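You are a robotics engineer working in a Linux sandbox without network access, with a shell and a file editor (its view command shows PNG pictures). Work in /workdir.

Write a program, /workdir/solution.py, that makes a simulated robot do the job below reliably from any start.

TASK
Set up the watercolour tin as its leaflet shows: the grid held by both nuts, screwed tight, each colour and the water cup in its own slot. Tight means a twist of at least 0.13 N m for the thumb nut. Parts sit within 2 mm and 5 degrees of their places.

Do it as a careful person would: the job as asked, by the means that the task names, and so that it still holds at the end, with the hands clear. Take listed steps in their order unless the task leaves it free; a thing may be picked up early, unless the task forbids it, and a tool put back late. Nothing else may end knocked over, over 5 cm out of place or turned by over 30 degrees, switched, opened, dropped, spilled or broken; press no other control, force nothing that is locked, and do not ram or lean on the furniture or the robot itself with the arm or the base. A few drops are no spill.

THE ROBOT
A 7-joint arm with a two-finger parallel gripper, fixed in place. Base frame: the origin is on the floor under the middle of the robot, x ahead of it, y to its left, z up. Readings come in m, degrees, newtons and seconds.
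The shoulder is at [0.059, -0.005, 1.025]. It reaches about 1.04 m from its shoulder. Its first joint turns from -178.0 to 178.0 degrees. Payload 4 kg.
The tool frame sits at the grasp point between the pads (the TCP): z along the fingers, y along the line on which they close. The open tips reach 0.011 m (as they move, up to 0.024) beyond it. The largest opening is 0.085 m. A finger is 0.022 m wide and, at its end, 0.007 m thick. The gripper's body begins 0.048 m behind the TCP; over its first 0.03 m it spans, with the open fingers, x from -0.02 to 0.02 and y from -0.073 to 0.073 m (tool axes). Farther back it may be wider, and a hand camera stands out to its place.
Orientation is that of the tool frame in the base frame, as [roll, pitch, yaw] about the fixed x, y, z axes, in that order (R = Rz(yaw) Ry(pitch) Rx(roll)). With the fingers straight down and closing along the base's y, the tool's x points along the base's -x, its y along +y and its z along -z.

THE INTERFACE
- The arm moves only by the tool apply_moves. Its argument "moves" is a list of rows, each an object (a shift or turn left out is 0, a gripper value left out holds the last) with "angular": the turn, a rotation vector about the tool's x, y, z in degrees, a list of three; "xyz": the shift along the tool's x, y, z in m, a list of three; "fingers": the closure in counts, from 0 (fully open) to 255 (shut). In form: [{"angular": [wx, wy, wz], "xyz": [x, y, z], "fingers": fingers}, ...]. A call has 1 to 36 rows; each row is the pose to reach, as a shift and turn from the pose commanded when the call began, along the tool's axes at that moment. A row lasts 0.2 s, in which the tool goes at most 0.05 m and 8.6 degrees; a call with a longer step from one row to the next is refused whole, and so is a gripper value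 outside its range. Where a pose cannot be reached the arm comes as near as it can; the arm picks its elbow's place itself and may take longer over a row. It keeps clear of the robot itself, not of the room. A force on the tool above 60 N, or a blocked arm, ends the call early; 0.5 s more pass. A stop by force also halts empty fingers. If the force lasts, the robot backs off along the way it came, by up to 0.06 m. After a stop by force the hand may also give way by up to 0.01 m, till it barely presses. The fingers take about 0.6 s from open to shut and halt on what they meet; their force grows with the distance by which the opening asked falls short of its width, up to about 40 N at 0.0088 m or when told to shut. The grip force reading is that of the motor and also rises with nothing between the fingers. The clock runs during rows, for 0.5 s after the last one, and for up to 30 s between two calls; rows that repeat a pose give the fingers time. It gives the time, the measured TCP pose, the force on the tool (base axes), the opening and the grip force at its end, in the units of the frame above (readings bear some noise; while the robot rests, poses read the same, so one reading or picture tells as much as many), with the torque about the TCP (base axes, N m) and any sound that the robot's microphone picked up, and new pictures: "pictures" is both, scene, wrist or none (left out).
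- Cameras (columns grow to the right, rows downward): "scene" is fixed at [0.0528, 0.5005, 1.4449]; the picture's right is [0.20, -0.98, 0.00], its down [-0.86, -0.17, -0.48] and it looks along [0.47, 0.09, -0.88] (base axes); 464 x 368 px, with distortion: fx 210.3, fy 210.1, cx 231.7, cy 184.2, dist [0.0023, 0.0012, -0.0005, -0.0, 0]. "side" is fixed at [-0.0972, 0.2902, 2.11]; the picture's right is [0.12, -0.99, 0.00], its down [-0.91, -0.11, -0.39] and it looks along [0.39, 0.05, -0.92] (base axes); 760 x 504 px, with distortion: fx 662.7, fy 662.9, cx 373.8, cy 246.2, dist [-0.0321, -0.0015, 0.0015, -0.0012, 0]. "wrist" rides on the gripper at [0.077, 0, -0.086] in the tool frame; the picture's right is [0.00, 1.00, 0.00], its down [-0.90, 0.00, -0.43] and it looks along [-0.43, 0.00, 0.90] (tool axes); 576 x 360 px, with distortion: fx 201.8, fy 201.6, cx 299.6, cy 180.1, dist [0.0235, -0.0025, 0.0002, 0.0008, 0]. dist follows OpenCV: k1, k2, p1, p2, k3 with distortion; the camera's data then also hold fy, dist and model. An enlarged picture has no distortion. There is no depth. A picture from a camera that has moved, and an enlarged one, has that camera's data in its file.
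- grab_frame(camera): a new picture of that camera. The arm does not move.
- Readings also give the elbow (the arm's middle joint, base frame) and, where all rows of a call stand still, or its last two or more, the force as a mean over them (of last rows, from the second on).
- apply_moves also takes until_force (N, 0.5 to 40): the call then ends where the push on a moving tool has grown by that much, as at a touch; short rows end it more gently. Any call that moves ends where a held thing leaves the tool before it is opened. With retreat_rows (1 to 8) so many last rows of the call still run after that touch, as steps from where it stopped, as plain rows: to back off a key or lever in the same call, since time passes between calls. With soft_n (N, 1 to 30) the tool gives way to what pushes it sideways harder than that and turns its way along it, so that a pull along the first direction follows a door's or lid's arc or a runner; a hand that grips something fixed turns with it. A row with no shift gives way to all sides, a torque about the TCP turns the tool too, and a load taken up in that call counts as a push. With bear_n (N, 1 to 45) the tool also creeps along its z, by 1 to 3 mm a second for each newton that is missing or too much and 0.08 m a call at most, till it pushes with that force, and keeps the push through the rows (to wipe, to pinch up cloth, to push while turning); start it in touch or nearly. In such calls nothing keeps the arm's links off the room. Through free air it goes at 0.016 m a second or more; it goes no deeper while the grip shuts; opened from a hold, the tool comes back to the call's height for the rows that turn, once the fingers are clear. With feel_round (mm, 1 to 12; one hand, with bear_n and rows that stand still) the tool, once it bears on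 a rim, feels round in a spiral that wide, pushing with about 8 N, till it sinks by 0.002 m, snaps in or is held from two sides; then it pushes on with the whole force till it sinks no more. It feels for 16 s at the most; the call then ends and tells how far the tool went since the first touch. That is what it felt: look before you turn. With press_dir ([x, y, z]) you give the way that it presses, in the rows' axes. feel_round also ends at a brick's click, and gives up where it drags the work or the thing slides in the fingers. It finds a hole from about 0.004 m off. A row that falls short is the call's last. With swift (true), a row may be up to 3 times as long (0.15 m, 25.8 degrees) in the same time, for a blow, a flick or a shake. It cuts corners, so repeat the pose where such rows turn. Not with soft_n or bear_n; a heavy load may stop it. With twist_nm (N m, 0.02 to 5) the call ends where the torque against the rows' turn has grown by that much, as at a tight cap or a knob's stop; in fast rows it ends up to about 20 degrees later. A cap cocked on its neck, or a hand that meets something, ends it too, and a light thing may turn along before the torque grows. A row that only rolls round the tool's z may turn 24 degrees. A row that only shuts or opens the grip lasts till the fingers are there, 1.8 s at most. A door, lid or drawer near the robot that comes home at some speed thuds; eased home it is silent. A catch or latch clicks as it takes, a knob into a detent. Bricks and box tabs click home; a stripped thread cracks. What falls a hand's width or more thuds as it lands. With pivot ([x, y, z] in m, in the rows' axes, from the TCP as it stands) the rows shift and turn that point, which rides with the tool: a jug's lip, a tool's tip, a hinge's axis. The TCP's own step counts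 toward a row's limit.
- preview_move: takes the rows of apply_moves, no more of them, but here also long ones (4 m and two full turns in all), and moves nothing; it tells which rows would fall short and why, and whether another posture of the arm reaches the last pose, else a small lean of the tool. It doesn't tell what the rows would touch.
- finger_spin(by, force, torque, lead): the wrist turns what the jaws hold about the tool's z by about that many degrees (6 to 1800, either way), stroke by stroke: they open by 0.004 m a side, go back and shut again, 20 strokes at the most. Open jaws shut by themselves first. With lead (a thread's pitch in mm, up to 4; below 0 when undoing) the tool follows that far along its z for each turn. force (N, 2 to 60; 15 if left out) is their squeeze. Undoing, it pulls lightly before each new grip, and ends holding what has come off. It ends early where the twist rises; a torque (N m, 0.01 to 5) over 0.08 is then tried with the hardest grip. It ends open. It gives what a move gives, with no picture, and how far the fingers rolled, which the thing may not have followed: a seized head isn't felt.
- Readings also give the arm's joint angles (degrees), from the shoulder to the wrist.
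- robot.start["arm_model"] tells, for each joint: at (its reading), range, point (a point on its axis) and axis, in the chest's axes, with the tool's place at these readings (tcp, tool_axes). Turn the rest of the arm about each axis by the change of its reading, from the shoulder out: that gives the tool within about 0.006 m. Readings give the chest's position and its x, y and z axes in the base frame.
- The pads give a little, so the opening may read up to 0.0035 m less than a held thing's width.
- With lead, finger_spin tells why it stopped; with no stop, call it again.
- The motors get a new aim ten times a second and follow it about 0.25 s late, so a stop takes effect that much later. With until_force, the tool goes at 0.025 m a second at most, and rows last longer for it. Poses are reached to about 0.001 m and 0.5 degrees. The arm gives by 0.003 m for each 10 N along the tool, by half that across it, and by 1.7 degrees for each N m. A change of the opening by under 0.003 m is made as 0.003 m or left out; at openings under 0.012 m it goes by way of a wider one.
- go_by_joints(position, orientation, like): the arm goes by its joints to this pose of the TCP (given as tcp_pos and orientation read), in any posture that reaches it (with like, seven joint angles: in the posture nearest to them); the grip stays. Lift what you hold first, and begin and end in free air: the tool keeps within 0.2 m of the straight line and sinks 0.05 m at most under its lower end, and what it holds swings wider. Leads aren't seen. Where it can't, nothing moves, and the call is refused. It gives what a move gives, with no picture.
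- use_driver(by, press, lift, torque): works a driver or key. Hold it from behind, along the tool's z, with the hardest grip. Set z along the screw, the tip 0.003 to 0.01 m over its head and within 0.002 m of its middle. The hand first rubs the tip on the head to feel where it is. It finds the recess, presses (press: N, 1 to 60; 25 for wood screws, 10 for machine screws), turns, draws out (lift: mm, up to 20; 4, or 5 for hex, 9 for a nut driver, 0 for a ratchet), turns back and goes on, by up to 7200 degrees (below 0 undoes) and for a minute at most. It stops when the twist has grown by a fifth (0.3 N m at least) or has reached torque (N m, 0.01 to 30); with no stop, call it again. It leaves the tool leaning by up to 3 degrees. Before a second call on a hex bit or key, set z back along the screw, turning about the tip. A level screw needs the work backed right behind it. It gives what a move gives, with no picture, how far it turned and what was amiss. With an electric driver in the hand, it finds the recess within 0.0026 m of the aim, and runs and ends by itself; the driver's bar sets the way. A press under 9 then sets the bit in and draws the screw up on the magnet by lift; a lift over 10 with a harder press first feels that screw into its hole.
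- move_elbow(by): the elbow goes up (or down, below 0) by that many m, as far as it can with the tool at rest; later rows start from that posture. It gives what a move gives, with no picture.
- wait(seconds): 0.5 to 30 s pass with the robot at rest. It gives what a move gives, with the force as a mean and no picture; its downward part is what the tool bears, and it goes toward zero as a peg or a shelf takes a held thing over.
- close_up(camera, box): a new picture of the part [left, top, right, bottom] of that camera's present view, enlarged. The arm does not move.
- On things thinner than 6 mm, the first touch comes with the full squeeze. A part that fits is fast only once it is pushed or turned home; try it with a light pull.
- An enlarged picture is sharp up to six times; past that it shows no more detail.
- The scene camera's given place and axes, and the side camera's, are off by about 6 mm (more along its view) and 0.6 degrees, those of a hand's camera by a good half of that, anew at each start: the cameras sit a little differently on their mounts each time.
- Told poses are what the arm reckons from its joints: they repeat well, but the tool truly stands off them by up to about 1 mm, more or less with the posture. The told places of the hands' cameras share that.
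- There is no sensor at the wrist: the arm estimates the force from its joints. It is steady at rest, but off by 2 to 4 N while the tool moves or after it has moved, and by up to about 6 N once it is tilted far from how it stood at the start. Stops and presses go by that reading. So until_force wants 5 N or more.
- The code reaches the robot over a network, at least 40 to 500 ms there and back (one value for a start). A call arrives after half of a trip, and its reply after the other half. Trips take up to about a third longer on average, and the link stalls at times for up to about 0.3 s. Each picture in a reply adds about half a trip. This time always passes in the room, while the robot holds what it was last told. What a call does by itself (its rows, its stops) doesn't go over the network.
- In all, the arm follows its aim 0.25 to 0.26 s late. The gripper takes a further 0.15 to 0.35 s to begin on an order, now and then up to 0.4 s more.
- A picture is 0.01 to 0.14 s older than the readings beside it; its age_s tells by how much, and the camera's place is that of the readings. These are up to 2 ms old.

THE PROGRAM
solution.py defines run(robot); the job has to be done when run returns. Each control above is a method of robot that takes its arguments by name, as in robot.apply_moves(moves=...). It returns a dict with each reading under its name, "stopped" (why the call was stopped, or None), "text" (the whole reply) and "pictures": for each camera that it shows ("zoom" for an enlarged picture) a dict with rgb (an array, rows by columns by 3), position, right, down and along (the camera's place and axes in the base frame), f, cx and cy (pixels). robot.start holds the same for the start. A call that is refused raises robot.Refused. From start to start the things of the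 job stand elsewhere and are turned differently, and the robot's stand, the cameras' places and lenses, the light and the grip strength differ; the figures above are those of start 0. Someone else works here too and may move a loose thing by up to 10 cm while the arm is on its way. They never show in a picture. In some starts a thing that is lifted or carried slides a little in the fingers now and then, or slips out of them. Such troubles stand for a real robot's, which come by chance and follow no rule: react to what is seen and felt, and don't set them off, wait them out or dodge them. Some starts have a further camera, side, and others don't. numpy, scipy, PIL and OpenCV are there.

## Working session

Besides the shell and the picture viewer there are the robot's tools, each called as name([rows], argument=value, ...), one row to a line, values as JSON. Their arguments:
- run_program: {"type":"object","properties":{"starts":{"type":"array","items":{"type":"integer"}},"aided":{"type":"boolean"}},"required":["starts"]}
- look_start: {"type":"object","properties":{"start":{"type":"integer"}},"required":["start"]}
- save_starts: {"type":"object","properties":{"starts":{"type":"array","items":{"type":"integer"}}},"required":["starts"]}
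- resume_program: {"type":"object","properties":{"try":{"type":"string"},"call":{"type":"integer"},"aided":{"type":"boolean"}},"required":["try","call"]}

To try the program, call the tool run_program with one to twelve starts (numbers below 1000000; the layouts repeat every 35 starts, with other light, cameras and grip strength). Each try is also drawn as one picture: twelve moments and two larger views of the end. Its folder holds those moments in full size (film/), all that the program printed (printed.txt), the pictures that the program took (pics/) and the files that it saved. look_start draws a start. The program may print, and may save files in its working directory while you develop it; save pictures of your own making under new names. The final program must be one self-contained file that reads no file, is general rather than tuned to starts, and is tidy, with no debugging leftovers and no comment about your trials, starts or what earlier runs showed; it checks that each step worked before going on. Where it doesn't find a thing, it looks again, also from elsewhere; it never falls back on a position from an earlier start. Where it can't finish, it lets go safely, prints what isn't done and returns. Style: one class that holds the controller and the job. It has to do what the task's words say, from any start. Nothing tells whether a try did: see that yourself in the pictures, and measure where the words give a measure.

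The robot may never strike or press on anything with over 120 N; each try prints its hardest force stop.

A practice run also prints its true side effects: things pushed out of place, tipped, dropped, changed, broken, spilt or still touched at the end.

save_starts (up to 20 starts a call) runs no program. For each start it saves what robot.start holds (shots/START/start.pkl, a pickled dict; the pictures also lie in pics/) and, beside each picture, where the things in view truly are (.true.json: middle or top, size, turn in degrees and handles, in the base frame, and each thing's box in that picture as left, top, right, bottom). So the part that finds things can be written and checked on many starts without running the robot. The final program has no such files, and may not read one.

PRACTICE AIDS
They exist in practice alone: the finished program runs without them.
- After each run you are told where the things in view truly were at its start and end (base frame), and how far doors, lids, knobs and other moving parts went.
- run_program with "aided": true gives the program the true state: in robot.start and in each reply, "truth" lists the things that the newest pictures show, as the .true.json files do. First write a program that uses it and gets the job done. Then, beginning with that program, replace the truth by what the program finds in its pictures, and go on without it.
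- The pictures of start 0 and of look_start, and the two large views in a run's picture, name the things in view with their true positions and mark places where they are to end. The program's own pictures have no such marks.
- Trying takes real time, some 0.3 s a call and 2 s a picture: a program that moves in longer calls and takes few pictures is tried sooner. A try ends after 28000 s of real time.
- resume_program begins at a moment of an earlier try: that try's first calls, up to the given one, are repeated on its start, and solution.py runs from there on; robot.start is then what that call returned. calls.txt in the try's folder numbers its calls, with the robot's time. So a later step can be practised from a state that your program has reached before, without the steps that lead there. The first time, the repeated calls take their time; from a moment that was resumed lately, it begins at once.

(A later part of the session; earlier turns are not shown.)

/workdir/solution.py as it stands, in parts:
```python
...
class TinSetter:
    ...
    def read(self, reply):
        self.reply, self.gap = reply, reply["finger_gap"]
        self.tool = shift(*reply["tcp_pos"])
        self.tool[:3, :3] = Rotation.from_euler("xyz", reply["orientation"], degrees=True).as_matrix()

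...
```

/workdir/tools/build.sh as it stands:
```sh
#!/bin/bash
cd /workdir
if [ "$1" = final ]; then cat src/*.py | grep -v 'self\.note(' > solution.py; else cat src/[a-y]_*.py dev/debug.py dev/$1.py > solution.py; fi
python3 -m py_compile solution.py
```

```bash
cd /workdir && cat src/g_search.py; sed -n 1,60p dev/debug.py | cut -c1-160 | grep -n 'def \|class '
```

```text
# ---------------------------------------------------------------- finding the large things

PLAN_STEP = 0.002
SQUARE = np.array([(1, 1, 0), (1, -1, 0), (-1, -1, 0), (-1, 1, 0)]) / 2


def light_rectangles(view):
    """Light four-cornered patches, as they would lie a metre below the camera: middle, length, width and heading."""
    light = view.levels[..., 3]
    for level in np.linspace(0.45, 0.92, 8) * np.percentile(light, 99.8):
        for contour in cv2.findContours((light > level).astype(np.uint8), cv2.RETR_LIST, cv2.CHAIN_APPROX_NONE)[0]:
            if cv2.contourArea(contour) > 250:
                outline = ground_point(view, contour[:, 0], view.pose[2, 3] - 1)[:, :2].astype(np.float32)
                middle, (length, width), yaw = cv2.minAreaRect(outline)
                if cv2.contourArea(outline) > 0.85 * length * width:
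                    yield np.array(middle), max(length, width), min(length, width), yaw + 90 * (width > length)


def facing(pose, shoulder):
    """Of the two ways to read a symmetric thing's pose, the one whose y leads away from the robot."""
    return pose if pose[:3, 1] @ (pose[:3, 3] - shoulder) > 0 else pose @ turn(Z, 180)


def find_tin(view, shoulder):
    """The tin's pose from its white floor and dark rim, or None."""
    eye, best = view.pose[:3, 3], (0.6, None)
    for middle, length, width, yaw in light_rectangles(view):
        scale = 0.414 / (length + width)
        point = eye + scale * (np.r_[middle, eye[2] - 1] - eye) - FLOOR * Z
        if 1.7 < length / width < 2.2 and np.linalg.norm(point - shoulder) < 1.1:
            guess = placed(turn(Z, yaw), point)
            pose = refined(view, TIN, guess, (8, 6, 4, 2), view.hand, (15, 15, 15, 0.01, 0.01, 4))
            best = max(best, (agreement(view, TIN, pose, view.hand), facing(pose, shoulder)), key=lambda b: b[0])
    return best[1]


def plan_of(view, frame):
    """The picture as seen from straight above on the level of a frame."""
    xs, ys = np.meshgrid(np.arange(-350, 351), np.arange(-180, 181))
    uv = shown_at(view, mapped(frame, np.dstack([xs, ys, 0 * xs]) * PLAN_STEP))
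    return sampled(view.rgb, uv) * in_picture(view, uv)[..., None]


def best_match(plan, frame, patches, yaws):
    """Where a pattern of weighted rectangles (x, y, length, width, weight) fits a plan best: pose and score."""
    best, half = (-np.inf, None), int(max(np.hypot(*patch[2:4]) for patch in patches) / 2 / PLAN_STEP) + 5
    for yaw in yaws:
        pattern = np.zeros((2 * half + 1, 2 * half + 1), np.float32)
        for x, y, length, width, weight in patches:
            outline = mapped(turn(Z, yaw), SQUARE * (length, width, 0) + (x, y, 0))[:, :2] / PLAN_STEP + half
            cv2.fillConvexPoly(pattern, np.rint(outline * 16).astype(np.int32), weight, shift=4)
        pattern /= np.where(pattern > 0, pattern[pattern > 0].sum(), -pattern[pattern < 0].sum())
        scores = cv2.filter2D(plan.astype(np.float32), -1, pattern, borderType=cv2.BORDER_CONSTANT)
        _, score, _, cell = cv2.minMaxLoc(scores)
        offset = (np.array(cell) - np.array(plan.shape[::-1]) // 2) * PLAN_STEP
        best = max(best, (score, frame @ shift(*offset) @ turn(Z, yaw)), key=lambda b: b[0])
    return best[1], best[0]


def tint(rgb):
    """Colour without brightness: red against blue, and green against the two."""
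    red, green, blue = np.moveaxis(np.log(np.asarray(rgb) + 8), -1, 0)
    return np.stack([red - blue, 2 * green - red - blue], axis=-1)


def woodiness(rgb, white):
    warmth = tint(rgb / white * white.mean())[..., 0]
    return np.clip((warmth - 0.15) / 0.15, 0, 1) * np.clip((1.2 - warmth) / 0.2, 0, 1) * (rgb.max(-1) > 40)


def find_grid(view, tin):
    """The grid's pose from the pattern of its slots, or None."""
    frame = raised(tin, BOARD + PLATE)
    light = np.log(plan_of(view, frame).min(2) + 10)
    steps = np.clip(np.hypot(*np.gradient(light)) / 0.04, 0, 1)
    patches = [(0, 0, 0.255, 0.127, 1), (0, 0, 0.245, 0.117, -1)]
    for x, y in SLOTS.values():
        patches += [(x, y, 0.027, 0.041, 1), (x, y, 0.017, 0.031, -1)]
    pose, _ = best_match(steps, frame, patches, range(-90, 90, 3))
    pose = refined(view, GRID, raised(pose, -PLATE), (6, 5, 4, 3, 2), view.hand, (8, 8, 12, 5, 5, 4))
    return pose if agreement(view, GRID, pose, view.hand) > 0.5 else None


def find_boards(view, tin):
    """The two boards, as blocks."""
    frame = raised(tin, BOARD)
    wood, boards = woodiness(plan_of(view, frame), view.white), []
    for length, width in BOARD_SIZES:
        patches = [(0, 0, length + 0.03, width + 0.03, -1), (0, 0, length, width, 1)]
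        pose, score = best_match(wood, frame, patches, range(-40, 41, 2))
        if score > 0.3:
            edges = Rec(edges=rectangle_edges(0 * Z, (length, width), (30, 30)), solids=[])
            pose = refined(view, edges, pose, (4, 3, 2), view.hand, LEVEL)
            boards.append(block(raised(pose, -BOARD / 2), (length, width, BOARD)))
            outline = mapped(inverse(frame) @ pose, SQUARE * (length, width, 0))
            cv2.fillConvexPoly(wood, np.rint(outline[:, :2] / PLAN_STEP + (350, 180)).astype(np.int32), 0)
    return boards


def find_leaflet(view, tin):
    """The leaflet's sides as blocks. Its foot is a long step from the table to white card behind the tin."""
    light = np.log(plan_of(view, tin).min(2) + 10)
    step = np.clip(np.roll(light, -2, axis=0) - np.roll(light, 2, axis=0), 0, 0.15) / 0.15
    step[:180 + int(0.085 / PLAN_STEP)] = 0
    pose, score = best_match(step, tin, [(0, -0.02, 0.42, 0.03, -1), (0, 0, 0.42, 0.003, 1)], range(-40, 41))
    return [block(pose @ side, (0.44, 0.3, 0.06)) for side in LEAFLET.sides if score > 0.35]


# ---------------------------------------------------------------- spotting small things

def covered(view, solids):
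    """A mask of where blocks show in a picture."""
    mask = np.zeros(view.rgb.shape[:2], np.uint8)
    for solid in solids:
        points = mapped(inverse(view.pose) @ solid.pose, solid.half * list(itertools.product((1, -1), repeat=3)))
        outline = np.clip(pixels(view, points), -3000, 3000).astype(np.int32)
        cv2.fillConvexPoly(mask, cv2.convexHull(outline), 1)
    return mask > 0


def oddness(view, table, wood, scale, known):
    """How much each pixel (0 to 1) differs from table and wood, by its tint or by being white."""
    colour, (first, second) = tint(view.rgb), tint(np.array([table, wood]))
    share = np.clip((colour - first) @ (second - first) / np.sum((second - first) ** 2), 0, 1.25)
    coloured = np.linalg.norm(colour - first - share[..., None] * (second - first), axis=2)
    light = view.levels[..., 3]
    usual = np.percentile(light[~known], 70)
    around = cv2.medianBlur(np.where(known, usual, light).astype(np.uint8), int(30 * scale) * 2 + 1) + 1.0
    odd = np.maximum((coloured - 0.15) / 0.15, (light / np.maximum(around, 0.85 * usual) - 1.22) / 0.15)
    return np.clip(odd, 0, 1) * (around > 0.5 * usual)


def changes(view, frame, earlier, scale):
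    """How much each pixel (0 to 1) differs from an earlier picture of what lies round a frame."""
    uv = np.dstack(np.meshgrid(np.arange(view.rgb.shape[1]), np.arange(view.rgb.shape[0])))
    points = mapped(earlier.frame @ inverse(frame), ground_point(view, uv, frame[2, 3] + PLATE))
    now, before = np.log(view.rgb + 10), np.log(sampled(earlier.rgb, shown_at(earlier, points)) + 10)
    before += np.median(now - before)
    slack = np.ones((int(1.5 * scale) * 2 + 1,) * 2)
    excess = np.maximum(now - cv2.dilate(before, slack), cv2.erode(before, slack) - now).max(2)
    return np.clip((excess - 0.05) / 0.07, 0, 1)


def spots(odd, scale):
    """Pixels where something small stands out, the clearest first; scale is in pixels per mm."""
    odd, window = odd.astype(np.float32), np.ones((int(9 * scale) * 2 + 1,) * 2)
    odd = (odd + cv2.morphologyEx(cv2.dilate(odd, np.ones((3, 3))), cv2.MORPH_CLOSE, window)) / 2
    peaks = cv2.GaussianBlur(odd, (0, 0), 10 * scale) - 1.1 * cv2.GaussianBlur(odd, (0, 0), 28 * scale)
    rows, columns = np.nonzero((peaks > 0.1) & (peaks >= cv2.dilate(peaks, window)))
    return np.c_[columns, rows][np.argsort(-peaks[rows, columns])]


def ground_colours(view, tin):
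    """The colours of the table and of the boards."""
    plan = plan_of(view, tin)[130:230, 100:600].reshape(-1, 3)
    wooden = woodiness(plan, view.white) > 0.5
    plain = ~wooden & (plan.max(1) > 0.25 * view.white.max()) & (plan.min(1) < 0.62 * view.white.min())
    return np.median(plan[plain], axis=0), np.median(plan[wooden], axis=0)


# ---------------------------------------------------------------- the camera's seat on the hand

def calibration_scene(views, tips, tin, values):
    mount, tin = nudged(np.eye(4), values[:6]), nudged(tin, values[6:])
    sights = [(v, TIN, tin, v.hand) for v in views] + [(v, fingertip_model(v.gap), v.tool, []) for v in tips]
    return [(Rec(**{**vars(v), "pose": v.pose @ mount}), *rest) for v, *rest in sights]


def calibration(views, tips, tin):
    """Corrections to the poses of camera and tin, from views of tin and fingertips, and the worst view's score."""
    spread = (5, 5, 4, 1, 1, 1, 10, 10, 10, 0.01, 0.01, 3)
    values = adjust(lambda v: calibration_scene(views, [], tin, v), spread, (10, 8, 6, 4, 3, 2, 1.5, 1))
    values = adjust(lambda v: calibration_scene(views, tips, tin, v), spread, (4, 3, 3, 2, 1.5, 1, 0.7, 0.5), values)
    return values, min(agreement(*sight) for sight in calibration_scene(views, tips, tin, values))
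6:def say(*a): print(*a, file=LOG)
7:def six(p): return np.r_[p[:3, 3] * 1000, rotation_vector(p)]
8:def thing(tr, name, k=0): return [t for t in tr if t['name'] == name][k]
9:def draw(view, items, name):
18:class Spy:
19:    def __init__(s, robot): s.r = robot; s.start = robot.start; s.Refused = robot.Refused; s.n = 0; s.f = open('moves.txt', 'w', buffering=1)
20:    def __getattr__(s, name):
21:        def call(**kw):
29:class Dev(TinSetter):
30:    def viewed(self, picture):
32:    def note(self, kind, *a):
```

```bash
cd /workdir && python3 - <<'E'
f='src/a_geom.py'; s=open(f).read()
s='''"""Set up the watercolour tin as its leaflet shows: grid, both thumb nuts, ten colours and the water cup.

Things are found by fitting edge models of the kit to pictures from the hand's camera. Each is taken upright, measured
in the fingers, lowered into its place by feel and checked there. After a mishap the table is searched anew.
"""
'''+s
open(f,'w').write(s)
E
tools/build.sh final && awk 'length>120' solution.py | wc -l && cp solution.py /workdir/dev/final_v1.py && md5sum solution.py
```

```text
0
360a882b369f640c3e78a39266a186d4  solution.py
```

run_program(starts=[2100,2103,2106,2109,2112,2115,2118,2121,2124,2127,2130,2133])

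```text
start 2100: the program ran to its end; ended at 916 s after 331 calls; force stops 0; side effects: none; picture: runs/029_start2100/film.png
truly, at the start (base frame, m): studio paint tin middle [0.43, 0.496, 0.749], turned -44.0 degrees; pan grid middle [0.223, 0.709, 0.76], turned -45.0 degrees; water cup middle [0.111, 0.634, 0.763], turned 41.0 degrees; yellow paint pan middle [0.697, 0.349, 0.757], turned 175.0 degrees; orange paint pan middle [0.442, 0.323, 0.748], turned -59.0 degrees; red paint pan middle [0.636, 0.429, 0.757], turned 42.0 degrees; pink paint pan middle [0.636, 0.184, 0.757], turned 102.0 degrees; purple paint pan middle [0.682, 0.285, 0.757], turned 7.0 degrees; blue paint pan middle [0.526, 0.286, 0.757], turned -156.0 degrees; teal paint pan middle [0.495, 0.162, 0.748], turned -130.0 degrees; green paint pan middle [0.752, 0.194, 0.753], turned -142.0 degrees; brown paint pan middle [0.7, 0.232, 0.757], turned -53.0 degrees; black paint pan middle [0.569, 0.37, 0.757], turned -176.0 degrees; thumb nut middle [0.189, 0.558, 0.756], turned 82.0 degrees; thumb nut middle [0.321, 0.416, 0.747], turned -171.0 degrees; grid board middle [0.199, 0.686, 0.744], turned -45.0 degrees
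truly, at the end (base frame, m): studio paint tin middle [0.43, 0.497, 0.749], turned -44.0 degrees; pan grid middle [0.43, 0.497, 0.755], turned -43.0 degrees; water cup middle [0.43, 0.497, 0.758], turned -44.0 degrees; yellow paint pan middle [0.404, 0.569, 0.752], turned 137.0 degrees; orange paint pan middle [0.429, 0.546, 0.752], turned -43.0 degrees; red paint pan middle [0.454, 0.522, 0.752], turned -43.0 degrees; pink paint pan middle [0.478, 0.499, 0.752], turned 137.0 degrees; purple paint pan middle [0.503, 0.475, 0.752], turned -44.0 degrees; blue paint pan middle [0.356, 0.518, 0.752], turned 137.0 degrees; teal paint pan middle [0.381, 0.495, 0.752], turned -43.0 degrees; green paint pan middle [0.405, 0.471, 0.752], turned 137.0 degrees; brown paint pan middle [0.43, 0.448, 0.752], turned -43.0 degrees; black paint pan middle [0.456, 0.425, 0.752], turned 136.0 degrees; thumb nut middle [0.508, 0.422, 0.757], turned -125.0 degrees; thumb nut middle [0.352, 0.571, 0.757], turned 180.0 degrees; pan board middle [0.624, 0.262, 0.744], turned -45.0 degrees
The tin is set up.

start 2103: the program ran to its end; ended at 999 s after 326 calls; force stops 0; side effects: none; picture: runs/029_start2103/film.png
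truly, at the start (base frame, m): studio paint tin middle [0.371, 0.479, 0.749], turned -44.0 degrees; pan grid middle [0.152, 0.709, 0.76], turned -45.0 degrees; water cup middle [-0.007, 0.672, 0.762], turned -134.0 degrees; yellow paint pan middle [0.685, 0.087, 0.748], turned -104.0 degrees; orange paint pan middle [0.531, 0.108, 0.757], turned 62.0 degrees; red paint pan middle [0.328, 0.328, 0.748], turned -165.0 degrees; pink paint pan middle [0.591, 0.352, 0.757], turned 35.0 degrees; purple paint pan middle [0.71, 0.475, 0.748], turned 169.0 degrees; blue paint pan middle [0.684, 0.249, 0.757], turned 130.0 degrees; teal paint pan middle [0.648, 0.307, 0.757], turned 134.0 degrees; green paint pan middle [0.272, 0.375, 0.748], turned 127.0 degrees; brown paint pan middle [0.63, 0.232, 0.757], turned -53.0 degrees; black paint pan middle [0.541, 0.237, 0.757], turned 85.0 degrees; thumb nut middle [0.003, 0.586, 0.747], turned -65.0 degrees; thumb nut middle [0.183, 0.545, 0.756], turned -103.0 degrees; pan board middle [0.553, 0.262, 0.744], turned -45.0 degrees
truly, at the end (base frame, m): studio paint tin middle [0.372, 0.478, 0.749], turned -44.0 degrees; pan grid middle [0.372, 0.478, 0.755], turned -44.0 degrees; water cup middle [0.372, 0.478, 0.758], turned 135.0 degrees; yellow paint pan middle [0.348, 0.551, 0.752], turned -44.0 degrees; orange paint pan middle [0.372, 0.527, 0.752], turned 136.0 degrees; red paint pan middle [0.396, 0.503, 0.752], turned 136.0 degrees; pink paint pan middle [0.42, 0.479, 0.752], turned -44.0 degrees; purple paint pan middle [0.445, 0.455, 0.752], turned 136.0 degrees; blue paint pan middle [0.299, 0.501, 0.752], turned 135.0 degrees; teal paint pan middle [0.323, 0.477, 0.752], turned 136.0 degrees; green paint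 pan middle [0.347, 0.453, 0.752], turned 135.0 degrees; brown paint pan middle [0.371, 0.429, 0.752], turned -45.0 degrees; black paint pan middle [0.396, 0.405, 0.752], turned 135.0 degrees; thumb nut middle [0.449, 0.403, 0.757], turned -92.0 degrees; thumb nut middle [0.295, 0.554, 0.757], turned -133.0 degrees; pan board middle [0.553, 0.262, 0.744], turned -45.0 degrees
The tin is set up.

start 2106: the program ran to its end; ended at 1217 s after 390 calls; force stops 0; side effects: none; picture: runs/029_start2106/film.png
truly, at the start (base frame, m): studio paint tin middle [0.404, 0.382, 0.749], turned -45.0 degrees; pan grid middle [0.187, 0.603, 0.76], turned -45.0 degrees; water cup middle [0.051, 0.5, 0.751], turned 164.0 degrees; yellow paint pan middle [0.525, 0.233, 0.757], turned -131.0 degrees; orange paint pan middle [0.377, 0.212, 0.748], turned 43.0 degrees; red paint pan middle [0.591, 0.362, 0.748], turned -43.0 degrees; pink paint pan middle [0.398, 0.11, 0.748], turned 51.0 degrees; purple paint pan middle [0.216, 0.304, 0.748], turned 45.0 degrees; blue paint pan middle [0.692, 0.168, 0.757], turned 50.0 degrees; teal paint pan middle [0.552, 0.018, 0.757], turned 126.0 degrees; green paint pan middle [0.635, -0.081, 0.748], turned 6.0 degrees; brown paint pan middle [0.665, 0.126, 0.757], turned -53.0 degrees; black paint pan middle [0.728, 0.197, 0.757], turned 33.0 degrees; thumb nut middle [0.159, 0.363, 0.747], turned -107.0 degrees; thumb nut middle [0.234, 0.351, 0.747], turned 6.0 degrees; grid board middle [0.164, 0.58, 0.744], turned -45.0 degrees
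truly, at the end (base frame, m): studio paint tin middle [0.404, 0.383, 0.749], turned -45.0 degrees; pan grid middle [0.404, 0.383, 0.755], turned -45.0 degrees; water cup middle [0.404, 0.382, 0.758], turned -44.0 degrees; yellow paint pan middle [0.38, 0.455, 0.752], turned -45.0 degrees; orange paint pan middle [0.404, 0.432, 0.752], turned -45.0 degrees; red paint pan middle [0.428, 0.408, 0.752], turned -45.0 degrees; pink paint pan middle [0.452, 0.384, 0.752], turned 135.0 degrees; purple paint pan middle [0.476, 0.36, 0.752], turned 135.0 degrees; blue paint pan middle [0.331, 0.406, 0.752], turned 135.0 degrees; teal paint pan middle [0.355, 0.382, 0.752], turned 135.0 degrees; green paint pan middle [0.379, 0.357, 0.752], turned -45.0 degrees; brown paint pan middle [0.403, 0.334, 0.752], turned -45.0 degrees; black paint pan middle [0.427, 0.309, 0.752], turned -45.0 degrees; thumb nut middle [0.48, 0.306, 0.757], turned -133.0 degrees; thumb nut middle [0.327, 0.459, 0.757], turned -18.0 degrees; pan board middle [0.588, 0.156, 0.744], turned -45.0 degrees
Setback at the red pan: the pan slipped out of the fingers.
The tin is set up.

start 2109: the program ran to its end; ended at 1245 s after 407 calls; force stops 0; side effects: none; picture: runs/029_start2109/film.png
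truly, at the start (base frame, m): studio paint tin middle [0.44, 0.417, 0.749], turned -45.0 degrees; pan grid middle [0.236, 0.64, 0.76], turned -49.0 degrees; water cup middle [0.054, 0.567, 0.754], turned -63.0 degrees; yellow paint pan middle [0.608, 0.371, 0.751], turned 143.0 degrees; orange paint pan middle [0.75, 0.228, 0.757], turned 136.0 degrees; red paint pan middle [0.459, 0.563, 0.748], turned -138.0 degrees; pink paint pan middle [0.64, -0.015, 0.748], turned -88.0 degrees; purple paint pan middle [0.523, 0.504, 0.748], turned -126.0 degrees; blue paint pan middle [0.458, 0.171, 0.757], turned 5.0 degrees; teal paint pan middle [0.531, 0.258, 0.757], turned 135.0 degrees; green paint pan middle [0.755, 0.12, 0.748], turned -168.0 degrees; brown paint pan middle [0.7, 0.162, 0.757], turned -53.0 degrees; black paint pan middle [0.362, 0.296, 0.748], turned -93.0 degrees; thumb nut middle [0.165, 0.59, 0.756], turned 46.0 degrees; thumb nut middle [0.144, 0.462, 0.747], turned -36.0 degrees; pan board middle [0.624, 0.191, 0.744], turned -45.0 degrees
truly, at the end (base frame, m): studio paint tin middle [0.441, 0.417, 0.749], turned -45.0 degrees; pan grid middle [0.441, 0.417, 0.755], turned -45.0 degrees; water cup middle [0.442, 0.417, 0.758], turned 135.0 degrees; yellow paint pan middle [0.417, 0.49, 0.752], turned -45.0 degrees; orange paint pan middle [0.442, 0.466, 0.752], turned 135.0 degrees; red paint pan middle [0.466, 0.443, 0.752], turned 135.0 degrees; pink paint pan middle [0.49, 0.418, 0.752], turned -45.0 degrees; purple paint pan middle [0.515, 0.394, 0.752], turned 135.0 degrees; blue paint pan middle [0.368, 0.44, 0.752], turned -45.0 degrees; teal paint pan middle [0.393, 0.416, 0.752], turned 135.0 degrees; green paint pan middle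 [0.417, 0.393, 0.752], turned 135.0 degrees; brown paint pan middle [0.441, 0.368, 0.752], turned -45.0 degrees; black paint pan middle [0.465, 0.344, 0.752], turned -44.0 degrees; thumb nut middle [0.518, 0.34, 0.757], turned 46.0 degrees; thumb nut middle [0.365, 0.493, 0.757], turned -44.0 degrees; pan board middle [0.624, 0.191, 0.744], turned -45.0 degrees
Setback at the red pan: the fingers missed the pan.
Setback at the blue pan: the pan slipped out of the fingers.
The tin is set up.

start 2112: the program ran to its end; ended at 918 s after 332 calls; force stops 0; side effects: none; picture: runs/029_start2112/film.png
truly, at the start (base frame, m): studio paint tin middle [0.372, 0.413, 0.749], turned -43.0 degrees; pan grid middle [0.152, 0.639, 0.76], turned -45.0 degrees; water cup middle [-0.036, 0.591, 0.754], turned 116.0 degrees; yellow paint pan middle [0.667, 0.051, 0.748], turned 103.0 degrees; orange paint pan middle [0.479, 0.058, 0.754], turned -31.0 degrees; red paint pan middle [0.713, 0.326, 0.748], turned 39.0 degrees; pink paint pan middle [0.805, 0.226, 0.748], turned -165.0 degrees; purple paint pan middle [0.589, 0.308, 0.757], turned -154.0 degrees; blue paint pan middle [0.259, 0.334, 0.748], turned 66.0 degrees; teal paint pan middle [0.305, 0.264, 0.748], turned 25.0 degrees; green paint pan middle [0.523, 0.455, 0.748], turned 30.0 degrees; brown paint pan middle [0.63, 0.162, 0.757], turned -53.0 degrees; black paint pan middle [0.457, 0.181, 0.757], turned -156.0 degrees; thumb nut middle [0.034, 0.521, 0.747], turned -85.0 degrees; thumb nut middle [0.123, 0.416, 0.747], turned -64.0 degrees; pan board middle [0.553, 0.191, 0.744], turned -45.0 degrees
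truly, at the end (base frame, m): studio paint tin middle [0.373, 0.415, 0.749], turned -43.0 degrees; pan grid middle [0.373, 0.415, 0.755], turned -43.0 degrees; water cup middle [0.373, 0.415, 0.758], turned -43.0 degrees; yellow paint pan middle [0.346, 0.487, 0.752], turned 137.0 degrees; orange paint pan middle [0.371, 0.464, 0.752], turned -43.0 degrees; red paint pan middle [0.396, 0.441, 0.752], turned 137.0 degrees; pink paint pan middle [0.421, 0.419, 0.752], turned 137.0 degrees; purple paint pan middle [0.447, 0.395, 0.752], turned 138.0 degrees; blue paint pan middle [0.299, 0.436, 0.752], turned 137.0 degrees; teal paint pan middle [0.324, 0.413, 0.752], turned -43.0 degrees; green paint pan middle [0.349, 0.39, 0.752], turned -43.0 degrees; brown paint pan middle [0.374, 0.367, 0.752], turned -43.0 degrees; black paint pan middle [0.399, 0.344, 0.752], turned 137.0 degrees; thumb nut middle [0.452, 0.341, 0.757], turned -103.0 degrees; thumb nut middle [0.294, 0.488, 0.757], turned -87.0 degrees; pan board middle [0.553, 0.191, 0.744], turned -45.0 degrees
The tin is set up.

start 2115: the program ran to its end; ended at 1426 s after 561 calls; force stops 0; side effects: none; picture: runs/029_start2115/film.png
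truly, at the start (base frame, m): studio paint tin middle [0.44, 0.346, 0.749], turned -45.0 degrees; pan grid middle [0.223, 0.568, 0.76], turned -45.0 degrees; water cup middle [0.036, 0.631, 0.754], turned -111.0 degrees; yellow paint pan middle [0.357, 0.258, 0.748], turned -67.0 degrees; orange paint pan middle [0.686, -0.015, 0.752], turned 169.0 degrees; red paint pan middle [0.435, 0.148, 0.748], turned 146.0 degrees; pink paint pan middle [0.646, -0.073, 0.748], turned -118.0 degrees; purple paint pan middle [0.751, 0.021, 0.748], turned 63.0 degrees; blue paint pan middle [0.816, 0.254, 0.748], turned -131.0 degrees; teal paint pan middle [0.612, 0.232, 0.757], turned 120.0 degrees; green paint pan middle [0.753, 0.125, 0.757], turned 23.0 degrees; brown paint pan middle [0.7, 0.091, 0.757], turned -53.0 degrees; black paint pan middle [0.595, 0.112, 0.757], turned 143.0 degrees; thumb nut middle [0.111, 0.438, 0.747], turned -60.0 degrees; thumb nut middle [0.269, 0.357, 0.747], turned 107.0 degrees; pan board middle [0.624, 0.12, 0.744], turned -45.0 degrees
truly, at the end (base frame, m): studio paint tin middle [0.44, 0.346, 0.749], turned -46.0 degrees; pan grid middle [0.441, 0.346, 0.755], turned -46.0 degrees; water cup middle [0.441, 0.346, 0.758], turned 135.0 degrees; yellow paint pan middle [0.418, 0.42, 0.752], turned -46.0 degrees; orange paint pan middle [0.441, 0.395, 0.752], turned 134.0 degrees; red paint pan middle [0.466, 0.371, 0.752], turned 134.0 degrees; pink paint pan middle [0.489, 0.347, 0.752], turned -46.0 degrees; purple paint pan middle [0.513, 0.321, 0.752], turned 134.0 degrees; blue paint pan middle [0.368, 0.371, 0.752], turned 134.0 degrees; teal paint pan middle [0.391, 0.346, 0.752], turned 134.0 degrees; green paint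 pan middle [0.416, 0.322, 0.752], turned -46.0 degrees; brown paint pan middle [0.439, 0.298, 0.752], turned -46.0 degrees; black paint pan middle [0.463, 0.273, 0.752], turned 135.0 degrees; thumb nut middle [0.515, 0.268, 0.757], turned -101.0 degrees; thumb nut middle [0.365, 0.423, 0.757], turned 87.0 degrees; pan board middle [0.624, 0.12, 0.744], turned -45.0 degrees
Setback at the grid: the fingers missed the grid.
Setback at the grid: the grid slipped out of the fingers.
Setback at the orange pan: the orange pan is nowhere to be seen.
Setback at the orange pan: the pan slipped out of the fingers.
Setback at the green pan: the pan slipped out of the fingers.
Setback at the green pan: the pan slipped out of the fingers.
Setback at the water cup: the cup slipped out of the fingers.
The tin is set up.

start 2118: the program ran to its end; ended at 1135 s after 447 calls; force stops 0; side effects: none; picture: runs/029_start2118/film.png
truly, at the start (base frame, m): studio paint tin middle [0.437, 0.416, 0.749], turned -48.0 degrees; pan grid middle [0.223, 0.639, 0.76], turned -45.0 degrees; water cup middle [0.083, 0.522, 0.754], turned 29.0 degrees; yellow paint pan middle [0.568, 0.245, 0.757], turned 71.0 degrees; orange paint pan middle [0.281, 0.361, 0.748], turned 151.0 degrees; red paint pan middle [0.455, 0.21, 0.754], turned 7.0 degrees; pink paint pan middle [0.735, 0.312, 0.748], turned 63.0 degrees; purple paint pan middle [0.762, 0.079, 0.748], turned -22.0 degrees; blue paint pan middle [0.634, 0.233, 0.757], turned 150.0 degrees; teal paint pan middle [0.785, 0.388, 0.748], turned 152.0 degrees; green paint pan middle [0.493, 0.099, 0.751], turned -149.0 degrees; brown paint pan middle [0.7, 0.162, 0.757], turned -53.0 degrees; black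 paint pan middle [0.351, 0.302, 0.748], turned -110.0 degrees; thumb nut middle [0.182, 0.519, 0.756], turned -50.0 degrees; thumb nut middle [0.149, 0.475, 0.747], turned -132.0 degrees; grid board middle [0.199, 0.615, 0.744], turned -45.0 degrees
truly, at the end (base frame, m): studio paint tin middle [0.435, 0.418, 0.749], turned -48.0 degrees; pan grid middle [0.436, 0.418, 0.755], turned -48.0 degrees; water cup middle [0.436, 0.418, 0.758], turned 132.0 degrees; yellow paint pan middle [0.416, 0.493, 0.752], turned 132.0 degrees; orange paint pan middle [0.438, 0.467, 0.752], turned 132.0 degrees; red paint pan middle [0.462, 0.442, 0.752], turned 132.0 degrees; pink paint pan middle [0.484, 0.417, 0.752], turned 132.0 degrees; purple paint pan middle [0.507, 0.391, 0.752], turned -48.0 degrees; blue paint pan middle [0.364, 0.446, 0.752], turned 132.0 degrees; teal paint pan middle [0.386, 0.42, 0.752], turned 132.0 degrees; green paint pan middle [0.409, 0.395, 0.752], turned -48.0 degrees; brown paint pan middle [0.432, 0.37, 0.752], turned -48.0 degrees; black paint pan middle [0.455, 0.345, 0.752], turned -48.0 degrees; thumb nut middle [0.363, 0.498, 0.757], turned -76.0 degrees; thumb nut middle [0.507, 0.337, 0.757], turned -163.0 degrees; pan board middle [0.624, 0.191, 0.744], turned -45.0 degrees
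Setback at the red pan: the pan slipped out of the fingers.
Setback at the water cup: the cup slipped out of the fingers.
The tin is set up.

start 2121: the program ran to its end; ended at 974 s after 366 calls; force stops 0; side effects: none; picture: runs/029_start2121/film.png
truly, at the start (base frame, m): studio paint tin middle [0.298, 0.417, 0.749], turned -45.0 degrees; pan grid middle [0.081, 0.639, 0.76], turned -45.0 degrees; water cup middle [-0.103, 0.596, 0.751], turned -37.0 degrees; yellow paint pan middle [0.288, 0.236, 0.748], turned 130.0 degrees; orange paint pan middle [0.485, 0.327, 0.757], turned -171.0 degrees; red paint pan middle [0.56, 0.008, 0.748], turned 15.0 degrees; pink paint pan middle [0.439, 0.432, 0.748], turned -39.0 degrees; purple paint pan middle [0.084, 0.383, 0.748], turned -152.0 degrees; blue paint pan middle [0.333, 0.197, 0.757], turned 83.0 degrees; teal paint pan middle [0.407, 0.115, 0.757], turned -4.0 degrees; green paint pan middle [0.569, 0.099, 0.755], turned -163.0 degrees; brown paint pan middle [0.559, 0.162, 0.757], turned -53.0 degrees; black paint pan middle [0.378, 0.247, 0.757], turned -146.0 degrees; thumb nut middle [-0.026, 0.476, 0.747], turned 34.0 degrees; thumb nut middle [0.177, 0.34, 0.747], turned -162.0 degrees; pan board middle [0.482, 0.191, 0.744], turned -45.0 degrees
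truly, at the end (base frame, m): studio paint tin middle [0.3, 0.417, 0.749], turned -45.0 degrees; pan grid middle [0.3, 0.417, 0.755], turned -45.0 degrees; water cup middle [0.3, 0.417, 0.758], turned 135.0 degrees; yellow paint pan middle [0.276, 0.49, 0.752], turned 135.0 degrees; orange paint pan middle [0.301, 0.466, 0.752], turned 135.0 degrees; red paint pan middle [0.324, 0.442, 0.752], turned -45.0 degrees; pink paint pan middle [0.348, 0.418, 0.752], turned -45.0 degrees; purple paint pan middle [0.373, 0.394, 0.752], turned 135.0 degrees; blue paint pan middle [0.227, 0.44, 0.752], turned 135.0 degrees; teal paint pan middle [0.251, 0.417, 0.752], turned -45.0 degrees; green paint pan middle [0.275, 0.393, 0.752], turned 135.0 degrees; brown paint pan middle [0.299, 0.369, 0.752], turned -45.0 degrees; black paint pan middle [0.324, 0.345, 0.752], turned 135.0 degrees; thumb nut middle [0.376, 0.341, 0.757], turned 25.0 degrees; thumb nut middle [0.224, 0.493, 0.757], turned 178.0 degrees; watercolour tin leaflet middle [0.469, 0.597, 0.873], turned -45.0 degrees
Setback at the right nut: the nut is not where it was.
The tin is set up.

start 2124: the program ran to its end; ended at 1469 s after 548 calls; force stops 0; side effects: none; picture: runs/029_start2124/film.png
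truly, at the start (base frame, m): studio paint tin middle [0.404, 0.311, 0.749], turned -45.0 degrees; pan grid middle [0.196, 0.531, 0.76], turned -50.0 degrees; water cup middle [0.018, 0.48, 0.751], turned -68.0 degrees; yellow paint pan middle [0.725, 0.039, 0.755], turned -156.0 degrees; orange paint pan middle [0.694, -0.032, 0.748], turned 127.0 degrees; red paint pan middle [0.52, 0.164, 0.757], turned 55.0 degrees; pink paint pan middle [0.386, 0.118, 0.748], turned 38.0 degrees; purple paint pan middle [0.614, 0.201, 0.757], turned 147.0 degrees; blue paint pan middle [0.505, -0.054, 0.748], turned -160.0 degrees; teal paint pan middle [0.749, 0.285, 0.748], turned 163.0 degrees; green paint pan middle [0.744, 0.093, 0.757], turned 20.0 degrees; brown paint pan middle [0.665, 0.056, 0.757], turned -53.0 degrees; black paint pan middle [0.339, 0.192, 0.748], turned 62.0 degrees; thumb nut middle [0.16, 0.313, 0.747], turned -98.0 degrees; thumb nut middle [0.222, 0.296, 0.747], turned -16.0 degrees; pan board middle [0.588, 0.085, 0.744], turned -45.0 degrees
truly, at the end (base frame, m): studio paint tin middle [0.405, 0.31, 0.749], turned -46.0 degrees; pan grid middle [0.405, 0.311, 0.755], turned -46.0 degrees; water cup middle [0.405, 0.31, 0.758], turned 134.0 degrees; yellow paint pan middle [0.382, 0.384, 0.752], turned 134.0 degrees; orange paint pan middle [0.406, 0.359, 0.752], turned 134.0 degrees; red paint pan middle [0.43, 0.335, 0.752], turned 134.0 degrees; pink paint pan middle [0.454, 0.31, 0.752], turned -46.0 degrees; purple paint pan middle [0.478, 0.286, 0.752], turned -46.0 degrees; blue paint pan middle [0.332, 0.335, 0.752], turned 134.0 degrees; teal paint pan middle [0.356, 0.311, 0.752], turned 134.0 degrees; green paint pan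 middle [0.38, 0.287, 0.752], turned -46.0 degrees; brown paint pan middle [0.403, 0.262, 0.752], turned -46.0 degrees; black paint pan middle [0.428, 0.237, 0.752], turned 134.0 degrees; thumb nut middle [0.329, 0.387, 0.757], turned -142.0 degrees; thumb nut middle [0.48, 0.233, 0.757], turned -110.0 degrees; watercolour tin leaflet middle [0.56, 0.491, 0.873], turned -50.0 degrees
Setback at the grid: the grid slipped out of the fingers.
Setback at the grid: the arm did not get to where it was sent.
Setback at the left nut: the nut slipped out of the fingers.
Setback at the orange pan: the pan slipped out of the fingers.
The tin is set up.

start 2127: the program ran to its end; ended at 995 s after 348 calls; force stops 0; side effects: none; picture: runs/029_start2127/film.png
truly, at the start (base frame, m): studio paint tin middle [0.404, 0.311, 0.749], turned -45.0 degrees; pan grid middle [0.187, 0.532, 0.76], turned -45.0 degrees; water cup middle [0.037, 0.482, 0.761], turned -135.0 degrees; yellow paint pan middle [0.472, 0.072, 0.757], turned -94.0 degrees; orange paint pan middle [0.782, 0.206, 0.748], turned -53.0 degrees; red paint pan middle [0.361, 0.108, 0.748], turned 4.0 degrees; pink paint pan middle [0.601, -0.104, 0.751], turned 129.0 degrees; purple paint pan middle [0.681, 0.191, 0.756], turned 106.0 degrees; blue paint pan middle [0.534, 0.183, 0.757], turned -102.0 degrees; teal paint pan middle [0.755, 0.107, 0.757], turned -79.0 degrees; green paint pan middle [0.673, -0.07, 0.748], turned 22.0 degrees; brown paint pan middle [0.665, 0.056, 0.757], turned -53.0 degrees; black paint pan middle [0.303, 0.22, 0.748], turned 67.0 degrees; thumb nut middle [0.154, 0.414, 0.756], turned 86.0 degrees; thumb nut middle [0.154, 0.326, 0.747],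 turned 79.0 degrees; pan board middle [0.588, 0.085, 0.744], turned -45.0 degrees
truly, at the end (base frame, m): studio paint tin middle [0.403, 0.311, 0.749], turned -45.0 degrees; pan grid middle [0.403, 0.311, 0.755], turned -45.0 degrees; water cup middle [0.403, 0.311, 0.758], turned 135.0 degrees; yellow paint pan middle [0.379, 0.384, 0.752], turned -45.0 degrees; orange paint pan middle [0.403, 0.36, 0.752], turned -45.0 degrees; red paint pan middle [0.428, 0.337, 0.752], turned -45.0 degrees; pink paint pan middle [0.451, 0.312, 0.752], turned -45.0 degrees; purple paint pan middle [0.476, 0.288, 0.752], turned 135.0 degrees; blue paint pan middle [0.33, 0.335, 0.752], turned -45.0 degrees; teal paint pan middle [0.354, 0.311, 0.752], turned -45.0 degrees; green paint pan middle [0.378, 0.286, 0.752], turned -45.0 degrees; brown paint pan middle [0.402, 0.263, 0.752], turned -45.0 degrees; black paint pan middle [0.427, 0.239, 0.752], turned 135.0 degrees; thumb nut middle [0.48, 0.235, 0.757], turned 45.0 degrees; thumb nut middle [0.327, 0.388, 0.757], turned 39.0 degrees; watercolour tin leaflet middle [0.588, 0.491, 0.873], turned -48.0 degrees
The tin is set up.

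start 2130: the program ran to its end; ended at 1016 s after 326 calls; force stops 0; side effects: none; picture: runs/029_start2130/film.png
truly, at the start (base frame, m): studio paint tin middle [0.334, 0.453, 0.749], turned -45.0 degrees; pan grid middle [0.121, 0.673, 0.76], turned -41.0 degrees; water cup middle [-0.034, 0.663, 0.763], turned 143.0 degrees; yellow paint pan middle [0.348, 0.185, 0.748], turned -129.0 degrees; orange paint pan middle [0.601, 0.298, 0.757], turned -158.0 degrees; red paint pan middle [0.518, 0.045, 0.755], turned 176.0 degrees; pink paint pan middle [0.428, 0.129, 0.757], turned -151.0 degrees; purple paint pan middle [0.147, 0.408, 0.748], turned -142.0 degrees; blue paint pan middle [0.311, 0.256, 0.748], turned -60.0 degrees; teal paint pan middle [0.664, 0.337, 0.748], turned -21.0 degrees; green paint pan middle [0.648, 0.252, 0.757], turned -152.0 degrees; brown paint pan middle [0.594, 0.197, 0.757], turned -53.0 degrees; black paint pan middle [0.408, 0.281, 0.757], turned -164.0 degrees; thumb nut middle [-0.018, 0.566, 0.747], turned 49.0 degrees; thumb nut middle [0.145, 0.47, 0.747], turned -131.0 degrees; grid board middle [0.1, 0.648, 0.744], turned -41.0 degrees
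truly, at the end (base frame, m): studio paint tin middle [0.332, 0.453, 0.749], turned -45.0 degrees; pan grid middle [0.331, 0.454, 0.755], turned -45.0 degrees; water cup middle [0.332, 0.454, 0.758], turned -45.0 degrees; yellow paint pan middle [0.308, 0.527, 0.752], turned 135.0 degrees; orange paint pan middle [0.332, 0.503, 0.752], turned 135.0 degrees; red paint pan middle [0.356, 0.479, 0.752], turned 135.0 degrees; pink paint pan middle [0.38, 0.455, 0.752], turned 135.0 degrees; purple paint pan middle [0.404, 0.43, 0.752], turned 135.0 degrees; blue paint pan middle [0.258, 0.477, 0.752], turned -45.0 degrees; teal paint pan middle [0.282, 0.454, 0.752], turned -45.0 degrees; green paint pan middle [0.306, 0.43, 0.752], turned 135.0 degrees; brown paint pan middle [0.33, 0.406, 0.752], turned -45.0 degrees; black paint pan middle [0.355, 0.381, 0.752], turned 135.0 degrees; thumb nut middle [0.408, 0.377, 0.757], turned 4.0 degrees; thumb nut middle [0.255, 0.53, 0.757], turned 134.0 degrees; watercolour tin leaflet middle [0.517, 0.623, 0.873], turned -41.0 degrees
The tin is set up.

start 2133: the program ran to its end; ended at 963 s after 354 calls; force stops 0; side effects: none; picture: runs/029_start2133/film.png
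truly, at the start (base frame, m): studio paint tin middle [0.404, 0.382, 0.749], turned -45.0 degrees; pan grid middle [0.187, 0.603, 0.76], turned -45.0 degrees; water cup middle [-0.004, 0.549, 0.754], turned -34.0 degrees; yellow paint pan middle [0.743, 0.068, 0.748], turned -105.0 degrees; orange paint pan middle [0.546, 0.076, 0.757], turned 63.0 degrees; red paint pan middle [0.658, 0.039, 0.754], turned 8.0 degrees; pink paint pan middle [0.278, 0.331, 0.748], turned -155.0 degrees; purple paint pan middle [0.495, 0.048, 0.755], turned 123.0 degrees; blue paint pan middle [0.525, 0.154, 0.757], turned -48.0 degrees; teal paint pan middle [0.38, 0.221, 0.748], turned 174.0 degrees; green paint pan middle [0.497, 0.484, 0.748], turned -152.0 degrees; brown paint pan middle [0.665, 0.126, 0.757], turned -53.0 degrees; black paint pan middle [0.441, 0.093, 0.748], turned -127.0 degrees; thumb nut middle [0.112, 0.535, 0.756], turned -53.0 degrees; thumb nut middle [0.123, 0.448, 0.747], turned 59.0 degrees; pan board middle [0.588, 0.156, 0.744], turned -45.0 degrees
truly, at the end (base frame, m): studio paint tin middle [0.403, 0.382, 0.749], turned -45.0 degrees; pan grid middle [0.403, 0.382, 0.755], turned -45.0 degrees; water cup middle [0.403, 0.383, 0.758], turned 135.0 degrees; yellow paint pan middle [0.38, 0.455, 0.752], turned -45.0 degrees; orange paint pan middle [0.404, 0.432, 0.752], turned 135.0 degrees; red paint pan middle [0.428, 0.407, 0.752], turned -45.0 degrees; pink paint pan middle [0.452, 0.384, 0.752], turned 135.0 degrees; purple paint pan middle [0.476, 0.36, 0.752], turned 135.0 degrees; blue paint pan middle [0.33, 0.405, 0.752], turned -45.0 degrees; teal paint pan middle [0.355, 0.382, 0.752], turned 135.0 degrees; green paint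 pan middle [0.379, 0.358, 0.752], turned -45.0 degrees; brown paint pan middle [0.403, 0.334, 0.752], turned -45.0 degrees; black paint pan middle [0.427, 0.309, 0.752], turned -44.0 degrees; thumb nut middle [0.48, 0.306, 0.757], turned -96.0 degrees; thumb nut middle [0.326, 0.458, 0.757], turned 39.0 degrees; pan board middle [0.59, 0.157, 0.744], turned -45.0 degrees
Setback at the water cup: the fingers missed the cup.
The tin is set up.
```

```bash
cd /workdir; ls runs/029_start2124 | head; ls runs/029_start2124/film | head -20; sed -n '38,75p' runs/029_start2124/calls.txt | cut -c1-200
```

```text
calls.txt
film
film.png
pics
printed.txt
solution.py
00_0s.png
01_47s.png
02_75s.png
03_119s.png
04_173s.png
05_221s.png
06_306s.png
07_502s.png
08_793s.png
09_1144s.png
10_1269s.png
11_1469s.png
38 78.8 s close_up
39 79.1 s close_up
40 85.9 s apply_moves
41 86.0 s close_up
42 87.7 s apply_moves
43 89.9 s apply_moves
44 91.5 s apply_moves
45 93.2 s apply_moves
46 97.1 s apply_moves
47 97.3 s grab_frame
48 104.6 s apply_moves
49 104.8 s close_up
50 105.1 s close_up
51 106.4 s close_up
52 108.1 s close_up
53 113.0 s apply_moves
54 113.2 s close_up
55 113.5 s close_up
56 115.6 s close_up
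57 117.7 s close_up
58 119.1 s close_up
59 124.0 s apply_moves
60 124.1 s close_up
61 124.4 s close_up
62 128.1 s apply_moves
63 128.2 s close_up
64 128.5 s close_up
65 130.5 s close_up
66 132.6 s close_up
67 134.5 s close_up
68 137.5 s apply_moves
69 137.6 s close_up
70 137.9 s close_up
71 143.5 s apply_moves
72 145.6 s apply_moves
73 151.9 s go_by_joints
74 153.7 s apply_moves
75 153.8 s grab_frame
```

View /workdir/runs/029_start2124/film.png

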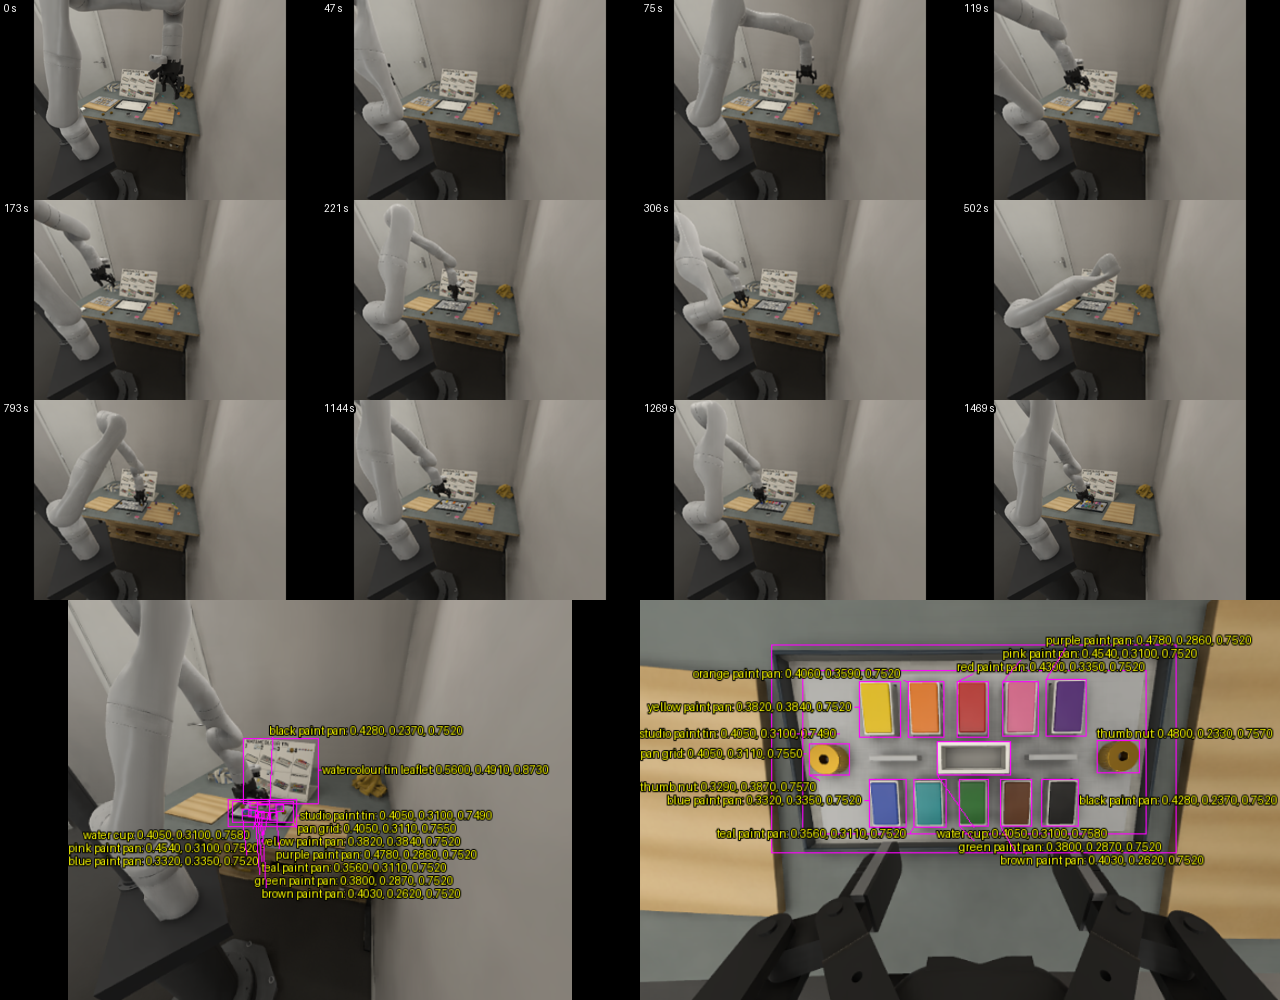

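```bash
cd /workdir && tools/build.sh m3 && cat dev/m3.py
```

```text
def run(robot):
    t0 = time.time(); j = Dev(Spy(robot)); j.work()
    tr = robot.grab_frame(camera='wrist').get('truth') or []
    out = ''
    if any('tin' in t['name'] and 'leaf' not in t['name'] for t in tr):
        t = thing(tr, 'studio paint tin'); T = inverse(facing(shift(*t['centre'][:2], 0.744) @ turn(Z, t['yaw']), j.shoulder)); E = []
        for t in tr:
            n = t['name'].replace(' paint', ''); p = mapped(T, t['centre'])
            if n == 'thumb nut': n = 'left nut' if p[0] < 0 else 'right nut'
            if n in PLACES: E.append(np.linalg.norm(p - PLACES[n].pose[:3, 3]) * 1000)
        out = '%d parts, worst %.1f mm' % (len(E), max(E, default=-1))
    print(out, '| sim %.0f s, real %.0f s, cpu %.0f s' % (j.reply['time_s'], time.time() - t0, time.process_time()))
```

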